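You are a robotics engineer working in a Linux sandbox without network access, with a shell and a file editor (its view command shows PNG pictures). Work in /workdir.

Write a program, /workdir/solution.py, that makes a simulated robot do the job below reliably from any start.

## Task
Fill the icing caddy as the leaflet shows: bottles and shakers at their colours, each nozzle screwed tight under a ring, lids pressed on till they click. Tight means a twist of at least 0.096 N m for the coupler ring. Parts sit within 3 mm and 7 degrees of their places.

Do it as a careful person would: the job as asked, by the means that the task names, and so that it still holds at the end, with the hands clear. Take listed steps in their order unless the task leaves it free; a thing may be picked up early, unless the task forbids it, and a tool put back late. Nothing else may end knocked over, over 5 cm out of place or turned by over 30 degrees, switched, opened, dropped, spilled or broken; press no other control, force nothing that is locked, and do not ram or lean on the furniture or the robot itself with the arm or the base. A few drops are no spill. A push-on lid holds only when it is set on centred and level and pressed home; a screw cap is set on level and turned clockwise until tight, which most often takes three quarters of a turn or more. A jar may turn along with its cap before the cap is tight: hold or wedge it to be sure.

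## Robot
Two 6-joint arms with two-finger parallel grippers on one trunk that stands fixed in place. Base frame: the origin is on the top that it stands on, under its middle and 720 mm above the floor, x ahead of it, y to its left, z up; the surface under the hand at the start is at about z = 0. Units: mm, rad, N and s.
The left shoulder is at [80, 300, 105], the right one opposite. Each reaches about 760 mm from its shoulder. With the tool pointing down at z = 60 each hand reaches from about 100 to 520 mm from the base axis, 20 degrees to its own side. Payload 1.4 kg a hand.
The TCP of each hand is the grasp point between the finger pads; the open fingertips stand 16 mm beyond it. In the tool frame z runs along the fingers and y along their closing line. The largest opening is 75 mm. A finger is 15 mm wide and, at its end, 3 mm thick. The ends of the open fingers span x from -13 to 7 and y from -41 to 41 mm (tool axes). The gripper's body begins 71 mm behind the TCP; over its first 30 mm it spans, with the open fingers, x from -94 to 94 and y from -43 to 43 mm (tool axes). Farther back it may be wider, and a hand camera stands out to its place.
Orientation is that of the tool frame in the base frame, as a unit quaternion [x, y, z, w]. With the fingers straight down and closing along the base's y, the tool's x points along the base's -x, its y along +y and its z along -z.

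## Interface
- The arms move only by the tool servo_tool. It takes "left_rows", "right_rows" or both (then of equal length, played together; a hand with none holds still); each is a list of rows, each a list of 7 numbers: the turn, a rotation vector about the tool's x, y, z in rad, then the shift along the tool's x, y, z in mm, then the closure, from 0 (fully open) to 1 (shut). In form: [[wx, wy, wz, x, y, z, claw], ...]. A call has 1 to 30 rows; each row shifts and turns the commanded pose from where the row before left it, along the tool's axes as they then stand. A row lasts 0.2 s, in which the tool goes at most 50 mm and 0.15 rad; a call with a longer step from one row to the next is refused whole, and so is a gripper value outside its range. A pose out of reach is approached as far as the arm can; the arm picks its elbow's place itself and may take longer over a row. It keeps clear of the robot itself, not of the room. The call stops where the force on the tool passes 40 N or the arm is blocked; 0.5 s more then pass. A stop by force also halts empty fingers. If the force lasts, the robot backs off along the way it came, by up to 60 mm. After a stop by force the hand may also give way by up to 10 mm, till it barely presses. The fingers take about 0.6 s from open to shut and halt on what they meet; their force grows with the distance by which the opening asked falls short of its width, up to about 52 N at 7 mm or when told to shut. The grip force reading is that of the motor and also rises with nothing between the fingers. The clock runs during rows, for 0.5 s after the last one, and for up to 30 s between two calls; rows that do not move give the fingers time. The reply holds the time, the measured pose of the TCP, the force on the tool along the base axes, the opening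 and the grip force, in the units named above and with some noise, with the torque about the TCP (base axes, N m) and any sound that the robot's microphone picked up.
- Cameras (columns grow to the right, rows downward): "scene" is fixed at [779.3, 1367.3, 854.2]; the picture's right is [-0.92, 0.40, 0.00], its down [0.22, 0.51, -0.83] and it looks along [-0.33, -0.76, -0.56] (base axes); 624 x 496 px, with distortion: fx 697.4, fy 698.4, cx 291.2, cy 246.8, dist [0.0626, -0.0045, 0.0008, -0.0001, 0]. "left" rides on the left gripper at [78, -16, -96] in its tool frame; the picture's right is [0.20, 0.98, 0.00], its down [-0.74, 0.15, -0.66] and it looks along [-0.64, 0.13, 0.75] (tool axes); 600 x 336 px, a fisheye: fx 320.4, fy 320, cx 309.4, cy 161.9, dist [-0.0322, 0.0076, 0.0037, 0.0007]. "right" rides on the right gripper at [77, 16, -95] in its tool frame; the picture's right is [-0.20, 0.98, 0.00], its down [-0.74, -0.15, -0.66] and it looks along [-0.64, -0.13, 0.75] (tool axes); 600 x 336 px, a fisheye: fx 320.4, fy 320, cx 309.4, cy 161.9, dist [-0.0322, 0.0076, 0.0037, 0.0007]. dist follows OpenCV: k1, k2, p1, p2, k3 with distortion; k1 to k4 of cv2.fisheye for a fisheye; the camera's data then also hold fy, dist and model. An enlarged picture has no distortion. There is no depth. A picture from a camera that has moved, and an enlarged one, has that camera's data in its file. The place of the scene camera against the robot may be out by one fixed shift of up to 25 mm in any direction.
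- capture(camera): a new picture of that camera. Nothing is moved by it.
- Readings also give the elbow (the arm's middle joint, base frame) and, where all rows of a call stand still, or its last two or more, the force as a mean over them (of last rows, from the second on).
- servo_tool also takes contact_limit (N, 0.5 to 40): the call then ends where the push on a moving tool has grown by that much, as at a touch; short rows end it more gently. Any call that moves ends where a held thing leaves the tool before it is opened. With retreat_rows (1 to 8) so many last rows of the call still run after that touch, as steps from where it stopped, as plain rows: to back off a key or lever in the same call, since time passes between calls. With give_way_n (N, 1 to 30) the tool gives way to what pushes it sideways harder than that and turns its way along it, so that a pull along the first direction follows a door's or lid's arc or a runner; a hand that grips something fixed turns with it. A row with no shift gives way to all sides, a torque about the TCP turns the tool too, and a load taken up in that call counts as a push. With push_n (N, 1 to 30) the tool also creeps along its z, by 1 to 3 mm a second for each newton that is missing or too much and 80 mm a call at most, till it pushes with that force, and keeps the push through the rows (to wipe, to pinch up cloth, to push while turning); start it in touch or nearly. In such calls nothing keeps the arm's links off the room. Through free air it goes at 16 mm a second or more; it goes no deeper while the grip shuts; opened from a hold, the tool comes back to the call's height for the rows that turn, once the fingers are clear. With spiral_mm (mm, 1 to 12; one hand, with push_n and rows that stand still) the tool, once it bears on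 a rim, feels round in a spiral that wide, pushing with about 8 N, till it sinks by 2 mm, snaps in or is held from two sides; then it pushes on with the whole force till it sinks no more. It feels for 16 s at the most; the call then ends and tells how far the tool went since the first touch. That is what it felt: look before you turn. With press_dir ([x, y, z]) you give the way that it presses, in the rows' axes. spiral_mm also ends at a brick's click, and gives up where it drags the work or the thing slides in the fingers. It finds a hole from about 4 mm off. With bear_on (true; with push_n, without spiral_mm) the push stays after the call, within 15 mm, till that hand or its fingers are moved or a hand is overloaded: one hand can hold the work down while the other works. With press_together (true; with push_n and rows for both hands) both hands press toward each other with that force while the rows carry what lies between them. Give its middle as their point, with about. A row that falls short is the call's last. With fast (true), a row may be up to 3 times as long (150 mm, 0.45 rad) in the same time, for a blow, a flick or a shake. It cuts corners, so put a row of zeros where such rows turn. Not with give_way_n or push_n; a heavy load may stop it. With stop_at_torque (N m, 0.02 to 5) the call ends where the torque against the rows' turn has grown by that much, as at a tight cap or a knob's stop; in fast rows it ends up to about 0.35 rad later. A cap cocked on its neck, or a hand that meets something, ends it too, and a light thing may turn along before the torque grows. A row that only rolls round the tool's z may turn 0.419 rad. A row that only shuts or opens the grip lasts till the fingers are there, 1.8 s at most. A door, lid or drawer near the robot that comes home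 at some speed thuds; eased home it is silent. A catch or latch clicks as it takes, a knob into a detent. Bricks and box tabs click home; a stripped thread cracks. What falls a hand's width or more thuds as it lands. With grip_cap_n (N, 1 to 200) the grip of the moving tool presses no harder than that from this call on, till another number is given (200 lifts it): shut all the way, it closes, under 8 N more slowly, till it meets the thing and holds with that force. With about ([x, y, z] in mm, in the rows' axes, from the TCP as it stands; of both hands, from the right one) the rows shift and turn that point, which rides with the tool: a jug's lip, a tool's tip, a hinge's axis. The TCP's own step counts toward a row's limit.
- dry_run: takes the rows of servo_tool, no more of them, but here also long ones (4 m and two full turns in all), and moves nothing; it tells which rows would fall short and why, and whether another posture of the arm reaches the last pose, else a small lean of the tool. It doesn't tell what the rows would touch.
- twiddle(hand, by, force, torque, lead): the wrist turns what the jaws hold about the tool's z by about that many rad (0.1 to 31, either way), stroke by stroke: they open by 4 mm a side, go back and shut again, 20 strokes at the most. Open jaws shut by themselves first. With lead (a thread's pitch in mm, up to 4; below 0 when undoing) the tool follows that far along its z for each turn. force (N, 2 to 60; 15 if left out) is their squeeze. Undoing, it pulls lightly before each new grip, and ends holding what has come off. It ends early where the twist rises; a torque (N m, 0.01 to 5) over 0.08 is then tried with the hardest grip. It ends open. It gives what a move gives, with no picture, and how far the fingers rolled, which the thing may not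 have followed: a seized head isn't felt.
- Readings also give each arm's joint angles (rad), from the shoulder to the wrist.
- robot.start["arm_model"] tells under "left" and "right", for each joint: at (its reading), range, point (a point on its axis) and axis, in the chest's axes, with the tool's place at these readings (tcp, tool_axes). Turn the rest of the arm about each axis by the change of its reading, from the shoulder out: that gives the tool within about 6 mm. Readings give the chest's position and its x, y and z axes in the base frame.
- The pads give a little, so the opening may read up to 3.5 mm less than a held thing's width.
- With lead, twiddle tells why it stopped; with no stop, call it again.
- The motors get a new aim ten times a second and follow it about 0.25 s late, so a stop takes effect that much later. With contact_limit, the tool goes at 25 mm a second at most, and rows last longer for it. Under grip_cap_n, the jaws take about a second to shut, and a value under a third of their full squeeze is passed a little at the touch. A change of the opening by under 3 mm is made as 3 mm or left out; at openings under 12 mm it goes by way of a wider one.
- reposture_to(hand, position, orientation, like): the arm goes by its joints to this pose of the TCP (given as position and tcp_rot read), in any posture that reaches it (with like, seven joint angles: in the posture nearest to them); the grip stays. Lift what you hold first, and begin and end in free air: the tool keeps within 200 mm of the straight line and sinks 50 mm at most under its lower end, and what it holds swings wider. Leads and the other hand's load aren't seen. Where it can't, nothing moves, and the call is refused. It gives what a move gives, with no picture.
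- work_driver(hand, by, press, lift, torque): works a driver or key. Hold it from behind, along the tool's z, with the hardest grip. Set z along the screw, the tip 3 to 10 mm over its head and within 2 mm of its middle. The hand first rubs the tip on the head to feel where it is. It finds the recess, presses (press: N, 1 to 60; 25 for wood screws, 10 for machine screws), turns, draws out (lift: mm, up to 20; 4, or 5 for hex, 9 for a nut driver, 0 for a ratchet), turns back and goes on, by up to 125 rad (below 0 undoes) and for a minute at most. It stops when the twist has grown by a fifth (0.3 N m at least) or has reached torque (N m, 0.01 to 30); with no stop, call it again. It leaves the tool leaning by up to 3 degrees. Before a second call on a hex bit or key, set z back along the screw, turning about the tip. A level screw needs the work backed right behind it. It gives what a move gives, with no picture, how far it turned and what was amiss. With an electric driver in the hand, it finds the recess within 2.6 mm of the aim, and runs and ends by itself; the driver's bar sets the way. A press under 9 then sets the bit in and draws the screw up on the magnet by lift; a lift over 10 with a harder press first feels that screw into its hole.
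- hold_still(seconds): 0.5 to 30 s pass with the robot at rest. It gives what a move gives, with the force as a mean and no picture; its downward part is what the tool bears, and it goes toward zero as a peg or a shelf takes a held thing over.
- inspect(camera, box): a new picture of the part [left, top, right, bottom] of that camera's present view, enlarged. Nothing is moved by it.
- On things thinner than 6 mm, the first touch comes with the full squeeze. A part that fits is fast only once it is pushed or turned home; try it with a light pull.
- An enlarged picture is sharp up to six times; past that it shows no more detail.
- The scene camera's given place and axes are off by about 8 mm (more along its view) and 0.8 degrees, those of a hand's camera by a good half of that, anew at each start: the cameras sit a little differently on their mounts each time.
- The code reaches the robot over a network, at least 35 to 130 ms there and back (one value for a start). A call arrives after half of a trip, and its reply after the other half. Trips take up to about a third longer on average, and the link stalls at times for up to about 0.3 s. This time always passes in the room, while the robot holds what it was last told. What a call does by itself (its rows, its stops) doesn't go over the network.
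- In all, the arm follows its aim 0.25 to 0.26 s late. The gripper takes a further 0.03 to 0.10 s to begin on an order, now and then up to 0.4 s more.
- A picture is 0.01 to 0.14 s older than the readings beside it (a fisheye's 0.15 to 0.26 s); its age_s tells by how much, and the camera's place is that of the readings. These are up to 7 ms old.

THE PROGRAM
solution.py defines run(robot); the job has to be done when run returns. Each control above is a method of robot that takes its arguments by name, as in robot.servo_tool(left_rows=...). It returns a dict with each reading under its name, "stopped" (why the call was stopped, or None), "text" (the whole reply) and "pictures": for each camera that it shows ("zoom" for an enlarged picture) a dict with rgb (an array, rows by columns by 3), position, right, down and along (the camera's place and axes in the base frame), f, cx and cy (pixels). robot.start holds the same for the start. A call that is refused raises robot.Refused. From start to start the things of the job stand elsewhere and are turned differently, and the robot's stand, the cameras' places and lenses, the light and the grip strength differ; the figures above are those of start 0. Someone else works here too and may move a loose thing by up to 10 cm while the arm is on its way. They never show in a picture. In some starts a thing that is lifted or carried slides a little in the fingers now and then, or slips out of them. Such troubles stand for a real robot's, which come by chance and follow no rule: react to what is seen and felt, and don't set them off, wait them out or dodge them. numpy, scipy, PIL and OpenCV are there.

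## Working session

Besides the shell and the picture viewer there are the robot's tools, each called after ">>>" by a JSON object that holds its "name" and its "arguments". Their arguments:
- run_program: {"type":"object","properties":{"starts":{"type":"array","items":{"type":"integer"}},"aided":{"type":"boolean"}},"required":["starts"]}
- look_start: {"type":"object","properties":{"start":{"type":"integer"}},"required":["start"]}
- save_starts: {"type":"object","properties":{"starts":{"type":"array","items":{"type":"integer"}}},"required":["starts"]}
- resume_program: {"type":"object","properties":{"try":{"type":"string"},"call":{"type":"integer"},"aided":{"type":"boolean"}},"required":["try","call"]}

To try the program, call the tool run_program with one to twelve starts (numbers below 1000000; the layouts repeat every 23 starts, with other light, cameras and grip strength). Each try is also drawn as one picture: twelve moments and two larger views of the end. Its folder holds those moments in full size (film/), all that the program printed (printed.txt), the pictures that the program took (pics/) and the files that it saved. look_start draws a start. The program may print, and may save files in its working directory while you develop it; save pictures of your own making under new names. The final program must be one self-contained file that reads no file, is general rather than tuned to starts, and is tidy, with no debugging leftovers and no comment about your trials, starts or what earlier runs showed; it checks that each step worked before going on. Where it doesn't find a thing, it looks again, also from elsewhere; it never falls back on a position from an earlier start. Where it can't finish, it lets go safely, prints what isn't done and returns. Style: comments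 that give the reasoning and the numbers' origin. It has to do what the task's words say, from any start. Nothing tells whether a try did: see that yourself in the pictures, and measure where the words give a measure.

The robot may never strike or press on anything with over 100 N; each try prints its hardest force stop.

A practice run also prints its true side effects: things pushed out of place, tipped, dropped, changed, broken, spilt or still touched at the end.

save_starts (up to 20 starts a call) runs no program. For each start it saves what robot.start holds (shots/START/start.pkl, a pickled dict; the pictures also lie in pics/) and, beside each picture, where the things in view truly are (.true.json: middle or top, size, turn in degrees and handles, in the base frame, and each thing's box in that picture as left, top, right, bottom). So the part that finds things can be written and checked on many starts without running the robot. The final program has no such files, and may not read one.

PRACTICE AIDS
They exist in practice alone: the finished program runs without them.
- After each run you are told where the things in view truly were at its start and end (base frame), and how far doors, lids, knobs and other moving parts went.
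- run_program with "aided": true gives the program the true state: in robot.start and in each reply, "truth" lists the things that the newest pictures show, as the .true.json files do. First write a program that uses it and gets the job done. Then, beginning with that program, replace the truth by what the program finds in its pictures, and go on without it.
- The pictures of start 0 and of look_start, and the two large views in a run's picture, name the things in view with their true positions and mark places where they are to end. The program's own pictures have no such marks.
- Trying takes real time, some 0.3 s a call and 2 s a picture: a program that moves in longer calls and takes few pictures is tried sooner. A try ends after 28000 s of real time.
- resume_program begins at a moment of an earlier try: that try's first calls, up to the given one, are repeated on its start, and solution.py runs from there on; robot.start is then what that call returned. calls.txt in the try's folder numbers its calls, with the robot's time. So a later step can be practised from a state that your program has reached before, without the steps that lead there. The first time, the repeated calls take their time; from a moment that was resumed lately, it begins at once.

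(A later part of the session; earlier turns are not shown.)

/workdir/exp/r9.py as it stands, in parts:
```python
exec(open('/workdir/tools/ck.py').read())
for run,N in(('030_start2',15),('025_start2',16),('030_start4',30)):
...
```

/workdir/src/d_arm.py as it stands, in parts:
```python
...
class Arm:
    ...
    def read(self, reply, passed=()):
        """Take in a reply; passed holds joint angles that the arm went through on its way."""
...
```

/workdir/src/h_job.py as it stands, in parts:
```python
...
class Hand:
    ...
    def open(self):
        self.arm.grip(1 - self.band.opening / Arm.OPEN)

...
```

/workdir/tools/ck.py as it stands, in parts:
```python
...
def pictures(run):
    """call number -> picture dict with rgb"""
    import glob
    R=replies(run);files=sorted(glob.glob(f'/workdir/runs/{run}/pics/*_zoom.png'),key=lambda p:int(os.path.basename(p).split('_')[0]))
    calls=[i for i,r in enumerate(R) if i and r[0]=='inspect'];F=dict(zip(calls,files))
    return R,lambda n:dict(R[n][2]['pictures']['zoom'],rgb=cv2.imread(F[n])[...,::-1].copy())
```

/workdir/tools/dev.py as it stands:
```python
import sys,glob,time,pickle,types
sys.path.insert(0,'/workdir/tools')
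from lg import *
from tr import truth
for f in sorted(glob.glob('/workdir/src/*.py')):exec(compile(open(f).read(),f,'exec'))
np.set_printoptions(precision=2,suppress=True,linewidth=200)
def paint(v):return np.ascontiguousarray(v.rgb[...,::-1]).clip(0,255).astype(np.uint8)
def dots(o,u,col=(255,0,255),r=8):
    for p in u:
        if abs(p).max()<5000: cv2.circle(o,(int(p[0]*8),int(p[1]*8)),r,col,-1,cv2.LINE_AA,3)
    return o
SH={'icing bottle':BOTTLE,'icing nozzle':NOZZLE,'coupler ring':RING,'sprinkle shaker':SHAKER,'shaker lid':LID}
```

```bash
cd /workdir && cat src/ef_pilot.py src/g_plan.py src/bb_kinds.py src/i_run.py
```

```text
class Trouble(Exception):
    """A step did not work out; the text tells how."""


class Pilot:
    """Brings the hand to true poses, by clear ways."""

    def __init__(self, world, room):
        self.world, self.room, self.arm, self.chain = world, room, world.arm, world.chain

    def balls(self, opening, load=None, sparse=1):
        """The hand's balls, and those of a load given as a shape and its pose in the hand."""
        balls = Gripper(opening).balls(self.world.camera.local[:3, 3])
        if load:
            skin = apply(load[1], load[0].skin[::3])
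            balls = np.vstack([balls, np.c_[skin, np.zeros(len(skin))]])
        return balls[(balls[:, 3] > 0) | (np.arange(len(balls)) % sparse == 0)]

    def here(self):
        return self.world.true_joints(self.arm.q)

    def reach(self, T):
        """The posture for a tool pose. The wrist cannot bend down far enough when it is high or
        far out; then the tool leans outward about the fingertips, as little as will do."""
        world, tips = self.world, apply(T, UP * Gripper.TIP)
        swing = about(2, bearing(tips - self.chain.base))
        R = swing @ about(1, -np.arange(0, 30, 0.25) * DEG) @ swing.T @ T[:3, :3]
        postures = self.chain.joints(pose(R, tips - R[..., 2] * Gripper.TIP))
        able = self.chain.leeway(postures - world.usual_error()) > 0.025
        if not able.any():
            raise Trouble("a pose is out of reach")
        return postures[able.argmax()]

    def allowed(self, T, opening, margin):
        """Whether the robot lets the tool come to a pose, or one so much nearer the arm's column.
        It is asked only where that is cramped."""
        try:
            q = self.reach(shifted(T, margin * unit((self.chain.base - T[:3, 3]) * [1, 1, 0])))
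        except Trouble:
            return False
        return self.room.cramp(q) < -45 or self.arm.clear_of_itself(self.world.read_joints(q), opening)

    def move(self, *legs, **options):
        """Follow legs as the arm does, and notice if the load has been lost."""
        arrived = self.arm.follow(*legs, **options)
        log("move", self.arm.reply, legs[-1][0][-1])
        held = self.world.held
        if held and self.arm.opening < 10:
            self.world.lose(held)
            raise Trouble(f"a {held.kind.name} slipped out of the fingers")
        return arrived

    def along(self, tools, pace, **options):
        """Take the tool through these poses, allowing for each joint's play where it turns about."""
        play, last, path = self.arm.play, self.here(), []
        for q in map(self.reach, tools):
            play, last = np.clip(play + 2 * (q - last) / Arm.BACKLASH, -1, 1), q
            path.append(self.world.read_joints(q, play))
        return self.move((path, pace), **options)

    def straight(self, goal, pace, **options):
        start = self.world.pose(self.world.hand)
        step = step_between(start, goal)
        shares = np.linspace(0, 1, int(norm(step[3:]) / 12) + 2)[1:]
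        return self.along([stepped(start, share * step) for share in shares], pace, **options)

    def rise(self, height, pace=0.3):
        return self.straight(shifted(self.world.pose(self.world.hand), UP * height), pace)

    def settle(self, goal, rise):
        """Come down on a pose with care. Each joint first draws back by more than its play, so
        that it comes in as it did the last time, and as it will go on."""
        q, above = self.reach(goal), self.reach(shifted(goal, UP * rise))
        way = np.where(np.abs(q - above) > 2e-4 * rise, np.sign(q - above), 1)
        above -= way * np.maximum(Arm.BACKLASH + 0.003 - np.abs(q - above), 0)
        return self.move(([self.world.read_joints(above, way)], 0.3), ([self.world.read_joints(q, way)], 0.1))

    def travel(self, goal, opening=None):
        """Go to a posture. A load is carried low, so that a slip is only a short fall."""
        held = self.world.held
        balls = self.balls(max(self.arm.opening, opening or 0), held and (held.shape, held.local), 3)
        path, gap = self.room.route(self.here(), goal, balls, 20 if held else 110)
        log("route", len(path), gap)
        if gap < -3:
            raise Trouble("there is no clear way")
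        if opening is not None:
            self.arm.closure = 1 - opening / Arm.OPEN
        if not self.move(([self.world.read_joints(q) for q in path], 0.6 if held else 0.9)):
            raise Trouble("the arm met something on its way")

    def lookout(self, point, distance, turn=0.0):
        """Go to where the camera sees a point from about this distance, as steeply as may be,
        in the middle of a half of its view; the shut gripper stands between the halves. With
        turn, a view along that bearing is liked better."""
        world = self.world
        zenith, azimuth, spin, far, aside = (a.ravel() for a in np.meshgrid(
            np.arange(8, 60, 12) * DEG, np.arange(16) * np.pi / 8, np.arange(16) * np.pi / 8,
            distance * np.array([0.55, 0.75, 1, 1.3]), [-0.48, 0.48]))
        R = about(2, azimuth) @ about(1, np.pi - zenith) @ about(2, spin)
        camera = pose(R @ about(1, aside) @ about(0, -0.1), point - R[..., 2] * far[:, None])
        tools = camera @ inverse(world.camera.local)
        q = self.chain.joints(tools)
        cost = (zenith / 0.5) ** 2 + 3 * np.abs(np.log(far / distance)) + 0.3 * norm(q - self.here())
        if turn:
            cost -= 2 * np.sin(zenith) * np.cos(azimuth - turn)
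        able = (self.chain.leeway(q) > 0.07) & (tools[:, 2, 3] > self.room.unknown + 50)
        q = q[able][np.argsort(cost[able])[:200]]
        clear = np.minimum(*self.room.gaps(q, self.balls(0, sparse=3))) > 25
        for goal in q[clear & (self.room.cramp(q) < -15)][::8][:3]:
            with contextlib.suppress(Trouble):
                self.travel(goal, 0)
                return True
        return False
# ---------------------------------------------------------------------------------------------
# How to take a part and where to set it down
# ---------------------------------------------------------------------------------------------
def squared(kind, T):
    """The pose of a round part spun about its axis till its y is level."""
    if kind is BOTTLES or np.sin(lean(T)) < 0.05:
        return T
    return pose(about(2, bearing(T[:3, 2])) @ about(1, lean(T)), T[:3, 3])


class Planner:
    """A part goes straight to its place if one nearly upright grasp suits both ends. If it lies,
    or is too far off for that, it is first set down on the mat, more than once if need be."""

    HALT = 6.0  # what a halt on the mat costs, against the costs of poor grasps

    def __init__(self, pilot):
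        self.pilot, self.world, self.room, self.chain = pilot, pilot.world, pilot.room, pilot.chain
        self.failed = []  # tool poses at which taking or placing a part did not work

    def costs(self, poses, balls, but, rise=0.0, held=False, lift=0.0):
        """How poor each tool pose is: infinite if it, or one so much higher, cannot be had.
        Once a part is held, the tool may lean a little to get there, and the gaps may be nil.
        Poses that would touch the table or the mat are raised, by lift at most."""
        error = self.world.usual_error()
        q = self.chain.joints(poses)
        leeway = np.minimum(self.chain.leeway(q - error),
                            self.chain.leeway(self.chain.joints(shifted(poses, UP * rise)) - error))
        able = (leeway > 0.035 - 0.1 * held) & (poses[..., 2, 2] < -0.25)
        cost = np.full(able.shape, np.inf)
        if able.any():
            q, tools, leeway = q[able], poses[able], leeway[able]
            below, beside = self.room.gaps(q, balls, but)
            raised = np.clip(1.2 - below, 0, lift)
            poses[able, 2, 3] += raised
            below += raised
            risks = (8 * np.exp(-beside / 4) + 3 * np.exp(-below / 1.5) + 6 * np.exp(self.room.cramp(q) / 10)
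                     + raised / 2 + 0.1 / np.maximum(leeway, 0.035) + 100 * np.maximum(0.035 - leeway, 0))
            for T in self.failed:
                risks += 10 * np.exp(-(norm(tools[:, :3, 3] - T[:3, 3]) / 30) ** 2
                                     - 5 * ((tools[:, :3, :3] - T[:3, :3]) ** 2).sum((1, 2)))
            awkward = 4 * (1 + tools[:, 2, 2]) + 6 * tools[:, 2, 1] ** 2 + 0.15 * q[:, 5] ** 2
            cost[able] = np.where(np.minimum(below, beside) > 0.4 - 2 * held, risks + awkward, np.inf)
        return cost

    def grasps(self, thing, T, rise=0.0, held=False):
        """For each band and pitch: the band, and the tool's poses and their costs at every spin,
        were the part at T. One that stands may be gripped 5 mm higher than usual, one that lies 2."""
        rows, lift = [], 0 if held else 5 if lean(T) < 0.7 else 2
        for band in thing.kind.bands:
            tools = squared(thing.kind, T) @ band.tools
            costs = self.costs(tools, self.pilot.balls(band.opening), [thing], rise, held, lift)
            rows += zip(itertools.repeat(band), tools, costs)
        return rows

    def least(self, thing, T, rise=0.0):
        """The cost of the best spin for each band and pitch."""
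        return np.array([costs.min() for _, _, costs in self.grasps(thing, T, rise)])

    def halts(self, thing):
        """Poses at which the part could be let go on the mat, each with the one that it comes
        to rest in. They lie in the open, in easy reach, and near the part."""
        world, kind = self.world, thing.kind
        spots = apply(world.mat.local, list(itertools.product(
            range(-345, 346, 15), range(-105, 76, 15), [MAT.height])))
        free = np.minimum(self.room.free(spots + UP * 8, [thing]), 90)
        cost = (np.abs(norm(spots - self.chain.base) - 390) / 60 - free / 15 + 50 * (free < 35)
                + norm(spots - world.pose(thing)[:3, 3]) / 300)
        leans = [(0, 0)] + [(kind.rights, 0)] * int(lean(world.pose(thing)) > 0.1)
        if lean(world.pose(thing)) > 0.7:
            leans.append((kind.tilts[0],) * 2)
        for _ in range(3):
            spot = spots[cost.argmin()]
            cost += 60 * (norm(spots - spot) < 70)
            outward = bearing(spot - self.chain.base) / DEG
            for (tilt, rest), turn in itertools.product(leans, range(0, 360, 30)):
                if tilt or not turn:
                    poses = [laid(kind.shape, a, outward + turn) for a in (tilt, rest)]
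                    yield [shifted(T, spot - apply(T, UP * kind.shape.height / 2) * [1, 1, 0]) for T in poses]

    def as_held(self, thing, near):
        """The held part's pose just over the mat near another pose, with the tool upright."""
        outward = bearing(near[:3, 3] - self.chain.base)
        tool = pose(about(2, outward) @ about(1, np.pi), near[:3, 3])
        lowest = min(apply(tool @ thing.local, thing.shape.skin)[:, 2].min(), tool[2, 3] - Gripper.TIP - 3)
        return shifted(tool, UP * (MAT.height - lowest)) @ thing.local

    def plans(self, thing, place, halting):
        """Every way to take a part: the cost to the end, the band, the tool's pose, the first halt.
        A part of another kind than the place's is only moved out of the way."""
        kind, T = thing.kind, self.world.pose(thing)
        pitches = np.abs(np.concatenate([band.pitches for band in kind.bands]))
        last = np.full(len(pitches), 0.0 if halting else np.inf)
        if kind is place.kind:
            # A lid that is held askew pivots in the fingers when it is pressed.
            upright = pitches < (8 if kind is LIDS else 15) * DEG
            upright[len(kind.bands[0].pitches):] = False
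            last = np.where(upright, self.least(thing, place.seat(self.world), place.entry + 3)
                            + 3 * pitches, np.inf)
        after, stops, stances = last, [None] * len(last), [T]
        if halting:
            halts = list(self.halts(thing))
            put, take = (np.array([self.least(thing, at) for at in poses]) for poses in zip(*halts))
            onward = (take + last).min(1)  # the cost from each halt to the end
            for _ in range(2):
                onward = np.minimum(onward, (take + (put + onward[:, None]).min(0)).min(1) + self.HALT)
            total = put + onward[:, None] + self.HALT
            after, stops = total.min(0), [halts[i][0] for i in total.argmin(0)]
            if 0.1 < lean(T) < 0.7:  # it leans on the mat's edge, and may be gripped as if it stood
                stances.append(shifted(righted(T), 8 * (T[:3, 2] - UP)))
        return [(cost + rest, band, tool, stop) for stance in stances
                for (band, tools, costs), rest, stop in zip(self.grasps(thing, stance), after, stops)
                for tool, cost in zip(tools, costs) if np.isfinite(cost + rest)]

    def stroke(self, ring, tool):
        """The first and last turn of the longest stroke for which tool(turn) has room. Where
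        there is hardly any, the wrist's last stretch of roll is taken, as it needs least reach."""
        turns = np.arange(-36, 36) * 5 * DEG
        tools = np.array([tool(turn) for turn in turns])
        q = self.chain.joints(tools) - self.world.usual_error()
        order = np.argsort(np.nan_to_num(q[:, 5], nan=9))
        turns, tools, q = np.unwrap(turns[order]), tools[order], q[order]
        able = self.chain.leeway(q) > 0.05
        balls = self.pilot.balls(ring.kind.bands[0].opening)
        able[able] = self.room.gaps(self.chain.joints(tools[able]), balls, [ring, ring.parent])[1] > 5
        runs = [list(run) for room, run in itertools.groupby(range(len(able)), able.__getitem__) if room]
        run = max(runs, key=len, default=[])
        if len(run) < 8:
            run = np.flatnonzero((q[:, 5] > 1.3) & (q[:, 5] < 2))
        return turns[run[0]], turns[run[-1]]

    def delivery(self, thing, T, band, rise):
        """The held part's pose like T but for a spin about its axis, whichever suits the arm."""
        count = 4 if thing.kind is BOTTLES and (rise or lean(T) > 0.7) else 72
        poses = T @ pose(about(2, np.arange(count) * 2 * np.pi / count))
        cost = self.costs(poses @ inverse(thing.local), self.pilot.balls(band.opening), [thing], rise, True)
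        if np.isinf(cost.min()):
            raise Trouble(f"the {thing.kind.name} cannot be put there as it is held")
        return poses[cost.argmin()]
def laid(shape, tilt, turn):
    """The pose of a shape that leans by tilt toward the bearing turn (degrees) and touches z = 0."""
    T = pose(about(2, turn * DEG) @ about(1, tilt * DEG))
    return shifted(T, -UP * apply(T, shape.skin)[:, 2].min())


class Band:
    """A belt round a part by which it is held, from the height low up.

    tools holds the tool's poses in the part's frame, by pitch and by spin about the part's axis.
    At a pitch of 0 the fingers point along that axis; at a positive one the camera is uppermost.
    """

    def __init__(self, width, low, bite, pitches, spins=24):
        self.width, self.pitches = width, np.array(pitches) * DEG
        self.opening = width + 12  # 6 mm a side is three times the arm's usual miss
        # The axis crosses the pads bite mm behind their ends, which are 12.6 mm wide.
        middle = low + np.maximum(bite * np.cos(self.pitches), 0) + 6.3 * np.abs(np.sin(self.pitches))
        R = about(1, np.pi + self.pitches)
        tools = pose(R, middle[:, None] * UP - R @ [0.5, 0, Gripper.TIP - bite])
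        self.tools = pose(about(2, np.arange(spins) * 2 * np.pi / spins)) @ tools[:, None]


class Kind:
    """A kind of part: how many there are, how one may rest, and where it is held."""

    def __init__(self, name, shape, count, paint, bands, tilts, rights, turns=(0,)):
        self.name, self.shape, self.count, self.bands = name, shape, count, bands
        self.paint = circle(paint[0], UP * paint[1], 16)[0]  # points that show its colour
        self.tilts = tilts  # the leans at which it rests when it does not stand, in degrees
        self.rights = rights  # let go at this lean, half of that at which it tips, it stands up
        self.standing = [laid(shape, 0, turn) for turn in turns]
        self.fallen = [[laid(shape, tilt, turn) for turn in range(0, 360, 15 if tilt < 180 else 360)]
                       for tilt in tilts]


PITCHES = [0] + [side * p for p in (7, 14, *range(21, 120, 7)) for side in (-1, 1)]
BOTTLES = Kind("bottle", BOTTLE, 4, (17, 52), [Band(40, 38, 12, PITCHES, 4),
                                               Band(24.6, 64.5, 6, range(-70, 30, 7))],
               [90], 8, range(0, 90, 15))
NOZZLES = Kind("nozzle", NOZZLE, 4, (3, 20), [Band(19.5, 3.8, 4.5, PITCHES)], [104.5], 25)
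RINGS = Kind("ring", RING, 4, (14, 13), [Band(34.1, 2.5, 5, PITCHES + [140, -140])], [90, 180], 25)
SHAKERS = Kind("shaker", SHAKER, 3, (8, 34), [Band(32, 26, 6, PITCHES)], [90], 8)
LIDS = Kind("lid", LID, 3, (12, 11), [Band(34.5, 2, 5, PITCHES + [140, -140])], [90, 180], 25, (0, 22))
KINDS = (BOTTLES, NOZZLES, RINGS, SHAKERS, LIDS)
def run(robot):
    job = Job(robot)
    for stage in (job.begin, job.work):
        try:
            stage()
        except (Trouble, robot.Refused) as trouble:
            print(trouble)
            break
    with contextlib.suppress(Trouble, robot.Refused):
        job.finish()
    undone = [place.name for place in job.places if not place.done]
    print("Not done: " + ", ".join(undone) if undone else "The caddy is filled.")
```

```bash
cd /workdir && ls runs/030_start4/pics | awk -F_ '$1+0>=949 && $1+0<=990' | grep png | tr '\n' ' '; cat tools/ck.py; cat exp/devlog.py
```

```text
950_zoom.png 952_zoom.png 954_zoom.png 956_zoom.png 960_zoom.png 962_zoom.png 965_zoom.png 969_zoom.png 972_zoom.png 974_zoom.png 976_zoom.png 979_zoom.png 986_zoom.png 988_zoom.png # helpers: load a checkpoint and replies of a run
import os
exec(open('/workdir/tools/dev.py').read())
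def log(*a):pass
def replies(run):
    out=[];f=open(f'/workdir/runs/{run}/replies.pkl','rb')
    try:
        while 1:out.append(pickle.load(f))
    except EOFError:pass
    return out
def ckpt(run,n):
    class U(pickle.Unpickler):
        def persistent_load(s,k):return None if k=='ROBOT' else globals()[k]
    return U(open(f'/workdir/runs/{run}/ck/{n}.pkl','rb')).load()
def pictures(run):
    """call number -> picture dict with rgb"""
    import glob
    R=replies(run);files=sorted(glob.glob(f'/workdir/runs/{run}/pics/*_zoom.png'),key=lambda p:int(os.path.basename(p).split('_')[0]))
    calls=[i for i,r in enumerate(R) if i and r[0]=='inspect'];F=dict(zip(calls,files))
    return R,lambda n:dict(R[n][2]['pictures']['zoom'],rgb=cv2.imread(F[n])[...,::-1].copy())
import pickle,time,os,sys,traceback,re
np.set_printoptions(precision=1,suppress=True,linewidth=200)
OUT=open('log.txt','w');J=[None];NCALL=[0];NF=[0]
def say(*a):print(NCALL[0],*a,file=OUT,flush=True)
def nm(t):return t.kind.name if t.kind else type(t.shape).__name__
def dg(m):return 'rot %s xyz %s'%(m[:3]/DEG,m[3:])
def snap(name,view,fit):
    o=np.ascontiguousarray(view.rgb[...,::-1]).clip(0,255).astype(np.uint8)
    for T,col in((fit.guess,(255,128,0)),(fit.pose,(255,0,255))):
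        for p in view.pixel(fit.outline(T)[0]):cv2.circle(o,(int(p[0]*8),int(p[1]*8)),7,col,-1,cv2.LINE_AA,3)
    os.makedirs('fits',exist_ok=True);NF[0]+=1;cv2.imwrite('fits/%03d_%s_%d.jpg'%(NCALL[0],name,NF[0]),o)
def short(r):
    s=J[0].arm.side;extra=[l for l in r['text'].split('\n') if not re.match(r'(left|right|chest|time)[_ :]',l)]
    return 't %s F %s M %s open %s gf %s %s %s'%(r.get('time'),r[s+'_wrist_force'],r[s+'_moment'],r[s+'_opening'],r[s+'_grip_force'],r['stopped'] or '',' | '.join(extra))
class Abort(BaseException):pass
NT=[0];MAXT=[5]
def log(tag,*a):
    W=J[0].world
    if tag=='TROUBLE':
        NT[0]+=1
        if not isinstance(a[0],Trouble):say(traceback.format_exc());NT[0]+=2
        if NT[0]>MAXT[0]:say('TROUBLE',a[0]);raise Abort
    if tag=='checkpoint':checkpoint(J[0])
    elif tag=='fit':
        t,f,v=a
        if f.shown>0:say('  fit',nm(t),'%.2f %.2f'%(f.score,f.shown),dg(step_between(f.guess,f.pose)))
        if f.shown>.05 and (W.held or f.score<.45):snap(nm(t),v,f)
    elif tag=='guess':
        k,f,v,c=a;say('    guess',k.name,int(lean(W.pose(W.camera)@f.pose)/DEG),'%.2f %.2f'%(f.score,f.shown),None if c is None else (c*100).round())
    elif tag=='found':
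        t,f,v=a;say('found',nm(t),apply(t.local,UP*t.shape.height/2),int(lean(t.local)/DEG),'%.2f'%f.score,(t.colour*100).round());snap('found',v,f)
    elif tag=='move':say('  move',((J[0].arm.q-a[1])*1000).round(),short(a[0]))
    elif tag=='plan':
        band,tool,halt,thing,place=a[1];say('PLAN',place.name,'%.1f'%a[0],'at',thing.local[:3,3],'lean',int(lean(thing.local)/DEG),'w',band.width,'q',W.chain.joints(tool).round(2).tolist(),'tilt',180-int(lean(tool)/DEG),'halt',None if halt is None else (halt[:3,3],int(lean(halt)/DEG)))
    elif tag in('pickmiss','hover','seated'):say(tag,dg(a[0]))
    elif tag=='pushed':say(tag,dg(a[0]))
    elif tag=='placed':say(tag,a[0],dg(a[1]))
    elif tag in('grip','reply'):say(tag,short(a[0]))
    elif tag=='down':say(tag,a[0][:3,3],int(lean(a[0])/DEG))
    else:say(tag,*[round(float(x),2) if isinstance(x,(float,np.floating)) else x for x in a])
class Rec:
    def __init__(s,r):s.r=r;s.start=r.start;s.Refused=r.Refused;s.f=open('replies.pkl','wb');pickle.dump(r.start,s.f)
    def __getattr__(s,name):
        def call(**kw):
            rep=getattr(s.r,name)(**kw);NCALL[0]+=1
            lite=dict(rep,pictures={k:{a:b for a,b in p.items() if a!='rgb'} for k,p in rep.get('pictures',{}).items()})
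            pickle.dump((name,kw,lite),s.f);s.f.flush();return rep
        return call
def _names():return {id(v):k for k,v in _G.items() if isinstance(v,(type,Solid,Kind))}
_G=globals()
def checkpoint(j):
    names=_names();os.makedirs('ck',exist_ok=True)
    class P(pickle.Pickler):
        def persistent_id(s,o):return 'ROBOT' if isinstance(o,Rec) else names.get(id(o)) if getattr(o,'__module__','').startswith('<') else None
    with open('ck/%d.pkl'%NCALL[0],'wb') as f:P(f).dump(j)
    say('CHECKPOINT',NCALL[0])
def resumed(robot):
    if robot.start.get('time',0)<1:return None
    run,n=open('/workdir/exp/resume.txt').read().split();NCALL[0]=int(n)
    class U(pickle.Unpickler):
        def persistent_load(s,k):return robot if k=='ROBOT' else _G[k]
    return U(open(f'/workdir/runs/{run}/ck/{n}.pkl','rb')).load()
```

```bash
cd /workdir && cat src/c_vision.py
```

```text
# ---------------------------------------------------------------------------------------------
# Pictures, and the fit of a shape's edges to a picture
# ---------------------------------------------------------------------------------------------
def camera_pose(picture):
    """The pose that a picture's data give; the axes are rounded there, so they are squared up."""
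    U, _, Vt = np.linalg.svd(np.c_[picture["right"], picture["down"], picture["along"]])
    return pose(U @ Vt, picture["position"])


def disc(radius):
    return cv2.getStructuringElement(cv2.MORPH_ELLIPSE, (2 * radius + 1,) * 2)


def all_round(support, ways):
    """The mean of an outline's support, which is low unless its edges show in every direction.
    So a long straight edge, which suits one side of any shape, earns little."""
    groups = np.equal.outer(ways // 2, range(4)).astype(np.float32)
    counts = groups.sum(0)
    means = support @ groups / np.maximum(counts, 1)
    return np.exp(np.log(means + 0.05) @ np.sqrt(counts) / np.sqrt(counts).sum()) - 0.05


class View:
    """A picture with its lens. Points are in the camera's frame."""

    def __init__(self, picture, scale=1.0):
        self.given = camera_pose(picture)
        self.model, self.dist = picture.get("model"), picture.get("dist")
        self.rgb = picture["rgb"].astype(np.float32)
        self.f = np.array([picture["f"], picture.get("fy", picture["f"])], float)
        self.centre = np.array([picture["cx"], picture["cy"]], float)
        self.size = np.array(self.rgb.shape[1::-1])
        if scale < 0.95:
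            size = np.round(self.size * scale).astype(int)
            self.rgb = cv2.resize(self.rgb, tuple(size), interpolation=cv2.INTER_AREA)
            self.f = self.f * size / self.size
            self.centre = (self.centre + 0.5) * size / self.size - 0.5
            self.size = size
        # Logarithmic brightness makes an edge in the shade count like one in the light.
        self.image = cv2.GaussianBlur(100 * np.log(self.rgb + 40), (0, 0), 0.8)
        self.maps = {}

    def pixel(self, points):
        x, y, z = np.moveaxis(points, -1, 0)
        k = self.dist
        if self.model == "fisheye":
            r = np.maximum(np.hypot(x, y), 1e-9)
            angle = np.arctan2(r, z)
            a = np.minimum(angle, 1.3) ** 2
            gain = angle / r * (1 + a * (k[0] + a * (k[1] + a * (k[2] + a * k[3]))))
        else:
            gain = 1 / np.maximum(z, 1e-3)
            if self.model:  # the tangential terms come to less than half a pixel
                a = np.minimum((x * x + y * y) * gain * gain, 2)
                gain = gain * (1 + a * (k[0] + a * (k[1] + a * k[4])))
        return np.stack([x * gain, y * gain], -1) * self.f + self.centre

    def meets(self, camera, pixel, height):
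        """Where the ray through a pixel of an enlarged picture comes down to a height."""
        ray = camera[:3, :3] @ unit(np.r_[(pixel - self.centre) / self.f, 1])
        return camera[:3, 3] + ray * (height - camera[2, 3]) / min(ray[2], -0.1)

    def outline(self, shape, T):
        """A shape's outline at the pose T: points, their pixels, and the normals there."""
        points, tangents = shape.outline(inverse(T)[:3, 3])
        points, tangents = apply(T, points), tangents @ T[:3, :3].T
        keep = np.abs((tangents * unit(points)).sum(1)) < 0.93  # not where seen end on
        points, tangents = points[keep], tangents[keep]
        pixels = self.pixel(points)
        return points, pixels, unit(self.pixel(points + 0.05 * tangents) - pixels)[:, ::-1] * [-1, 1]

    def holds(self, pixels, border=3):
        return ((pixels > border) & (pixels < self.size - 1 - border)).all(-1)

    def sample(self, layer, pixels):
        grid = pixels.astype(np.float32).reshape(-1, pixels.shape[-2], 2)
        values = cv2.remap(layer, grid, None, cv2.INTER_LINEAR, borderMode=cv2.BORDER_REPLICATE)
        return values.reshape(pixels.shape[:-1] + layer.shape[2:])

    def edge_maps(self, slack):
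        """For 8 directions, how surely (0 to 1) such an edge lies within slack pixels."""
        if not self.maps:
            gx, gy = cv2.Sobel(self.image, -1, 1, 0) / 8, cv2.Sobel(self.image, -1, 0, 1) / 8
            xx, xy, yy = (cv2.transform(a, np.ones((1, 3))) for a in (gx * gx, gx * gy, gy * gy))
            power = xx + yy + 1e-6
            # Shadows and highlights have wide slopes; only a narrow crest of slope is an edge.
            crest = cv2.morphologyEx(np.sqrt(power), cv2.MORPH_TOPHAT, disc(2))
            # Most of a picture is plain, so a low quantile of the slope measures the grain.
            self.faint = max(0.8, 2.2 * np.sqrt(np.quantile(power[::3, ::3], 0.35)))
            self.sure = crest ** 2 / (crest ** 2 + np.float32(self.faint) ** 2)
            twice_cos, twice_sin = (xx - yy) / power, 2 * xy / power
            along = [np.maximum(twice_cos * c + twice_sin * s, 0)
                     for c, s, _ in np.float32([heading(k * np.pi / 4) for k in range(8)])]
            self.maps[0] = np.stack([a * a * a * self.sure for a in along])
        if slack not in self.maps:
            self.maps[slack] = np.stack([
                cv2.blur(cv2.dilate(m, disc(slack - 1)), (2 * slack + 1,) * 2) if slack > 1 else
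                cv2.GaussianBlur(m, (3, 3), 0) for m in self.maps[0]])
        return self.maps[slack]

    @staticmethod
    def way(normals):
        return np.round(np.arctan2(normals[:, 1], normals[:, 0]) * 8 / np.pi).astype(int) % 8

    def support(self, pixels, normals, slack):
        """The edge maps' values at pixels, each for the direction of its normal."""
        way = self.way(normals)
        at = np.clip(np.round(pixels).astype(int), 0, self.size - 1)
        return self.edge_maps(slack).take((way * self.size[1] + at[..., 1]) * self.size[0] + at[..., 0])

    def seek(self, pixels, normals, reach):
        """Offset along each normal of the likeliest edge within reach, and its weight."""
        self.edge_maps(0)
        offsets = np.arange(-reach - 1, reach + 1.01, 0.5)
        line = pixels[:, None] + offsets[:, None] * normals[:, None]
        along = (normals[:, ::-1] * [1, -1])[:, None]
        profile = sum(self.sample(self.image, line + d * along) for d in (-2, 0, 2)) / 3
        slope, offsets = norm(profile[:, 2:] - profile[:, :-2]), offsets[1:-1]
        before, here, after = slope[:, :-2], slope[:, 1:-1], slope[:, 2:]
        sure = self.sample(self.sure, line[:, 2:-2])
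        merit = ((here >= before) & (here > after)) * sure * here ** 0.25 \
            * np.exp(-0.5 * (offsets[1:-1] / reach) ** 2)
        best = np.arange(len(pixels)), merit.argmax(1)
        a, b, c = before[best], here[best], after[best]
        offset = offsets[1:-1][best[1]] + 0.25 * (a - c) / np.minimum(a - 2 * b + c, -1e-6)
        found = merit[best] > 0
        return offset * found, found * sure[best]


class Fit:
    """Fits a shape's pose in a camera's frame, given a guess and that guess's covariance.

    hidden(points) tells which points other things cover. Afterwards: pose, score (0 to 1, the
    share of the outline in view that lies on edges), shown (the share that is in view), and the
    measurement in information form (information, pull) about the guess.
    """

    GRID = 3000  # the most poses that the coarse search tries

    def __init__(self, view, shape, guess, covariance, hidden=None, tries=4):
        self.view, self.shape, self.guess, self.hidden = view, shape, guess, hidden
        values, vectors = np.linalg.eigh(covariance)
        self.root = vectors * np.sqrt(np.maximum(values, 1e-14))
        self.pose, self.score, self.shown, self.merit = guess, 0.0, 0.0, -1.0
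        for start in self.search(tries):
            self.refine(start)

    def outline(self, T):
        points, pixels, normals = self.view.outline(self.shape, T)
        keep = self.view.holds(pixels)
        if self.hidden and keep.any():
            keep[keep] = ~self.hidden(points[keep])
        return points[keep], normals[keep], keep.sum() / max(len(keep), 1)

    def flow(self, T, points):
        """The points' pixels, and how these move with a step of the pose."""
        pixels = self.view.pixel(points)
        shift = np.stack([self.view.pixel(points + 0.01 * e) - pixels for e in np.eye(3)], -1) * 100
        return pixels, np.concatenate([np.cross((points - T[:3, 3])[:, None], shift), shift], -1)

    def search(self, tries):
        """The best distinct poses within three standard deviations, from coarse to fine."""
        points, normals, _ = self.outline(self.guess)
        if len(points) < 12:
            return []
        points, normals = (a[::1 + len(points) // 110] for a in (points, normals))
        pixels, flow = self.flow(self.guess, points)
        across = np.einsum("ni,nij->nj", normals, flow @ self.root) / np.sqrt(len(points))
        _, sigmas, ways = np.linalg.svd(across, full_matrices=False)  # pixels per deviation
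        flow = (flow @ self.root @ ways.T).reshape(-1, 6).T
        sigmas = np.maximum(sigmas, 1e-6)
        for slack in (1, 2, 3, 5, 8, 12, 18, 27):
            counts = np.floor(3 * sigmas / (1.3 * slack) + 0.3)
            if np.prod(2 * counts + 1) < 2 * self.GRID:
                break
        z = np.array(list(itertools.product(*(np.arange(-n, n + 1) for n in counts))))
        z = z * 1.3 * slack / sigmas
        z = z[norm(z) < 3.6]
        scatter = np.random.default_rng(0).normal(size=(40, 6)) * np.arange(40).clip(0, 1)[:, None]
        for slack in [s for s in (27, 18, 12, 8, 5, 3, 2, 1) if s <= slack]:
            moved = pixels + (z @ flow).reshape(len(z), -1, 2)
            merit = self.view.support(moved, normals, slack).mean(1) * (1 - 0.008 * norm(z) ** 2)
            best = []
            while len(best) < (tries if slack == 1 else 30) and merit.max() > 0:
                best.append(z[merit.argmax()])
                merit[norm((z - best[-1]) * sigmas) < max(slack, 2)] = 0
            if not best:
                return []
            z = (np.array(best)[:, None] + scatter * np.minimum(0.4 * slack / sigmas, 0.6))
            z = z.reshape(-1, 6)
        return [b @ ways for b in best]

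    def refine(self, z):
        """Pull the outline onto the nearest edges, with a reach that shrinks to two pixels."""
        T = stepped(self.guess, self.root @ z)
        for reach in (5, 3, 2, 2):
            if reach > 2:
                points, normals, shown = self.outline(T)
                if len(points) < 12:
                    return
                on_body = apply(inverse(T), points)
            pixels, flow = self.flow(T, apply(T, on_body))
            offset, sure = self.view.seek(pixels, normals, reach)
            J = np.einsum("ni,nij->nj", normals, flow)
            change = np.zeros(6)
            for _ in range(3):
                miss = offset - J @ self.root @ change
                # Neighbouring points err alike: all count as at most 60 points good to a pixel.
                weight = sure / (1 + (3 * miss / reach) ** 2) * min(1, 60 / len(points))
                H, g = J.T @ (J * weight[:, None]), J.T @ (weight * offset)
                change = np.linalg.solve(self.root.T @ H @ self.root + np.eye(6),
                                         self.root.T @ g - z)
            before, z = self.root @ z, z + change
            T = stepped(self.guess, self.root @ z)
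        on_edge = self.view.support(pixels + offset[:, None] * normals, normals, 0)
        score = all_round(on_edge * np.exp(-0.5 * miss ** 2), self.view.way(normals))
        merit = score * shown ** 0.25 * (1 - 0.006 * z @ z)
        if merit > self.merit:
            self.pose, self.score, self.shown, self.merit = T, score, shown, merit
            self.information, self.pull = H, g + H @ before
```

```bash
cd /workdir && cat > exp/s1.py <<'E'
exec(open('/workdir/tools/ck.py').read())
R,pic=pictures('030_start4')
ims=[]
for n in (957,959,960,962,964,965,966,967,968):
    p=pic(n);im=cv2.resize(p['rgb'][...,::-1],(520,520));cv2.putText(im,str(n),(5,25),0,0.9,(0,0,255),2);ims.append(im)
cv2.imwrite('v/a.png',np.vstack([np.hstack(ims[i:i+3]) for i in (0,3,6)]))
E
python3 exp/s1.py
```

```text
(no output)
```

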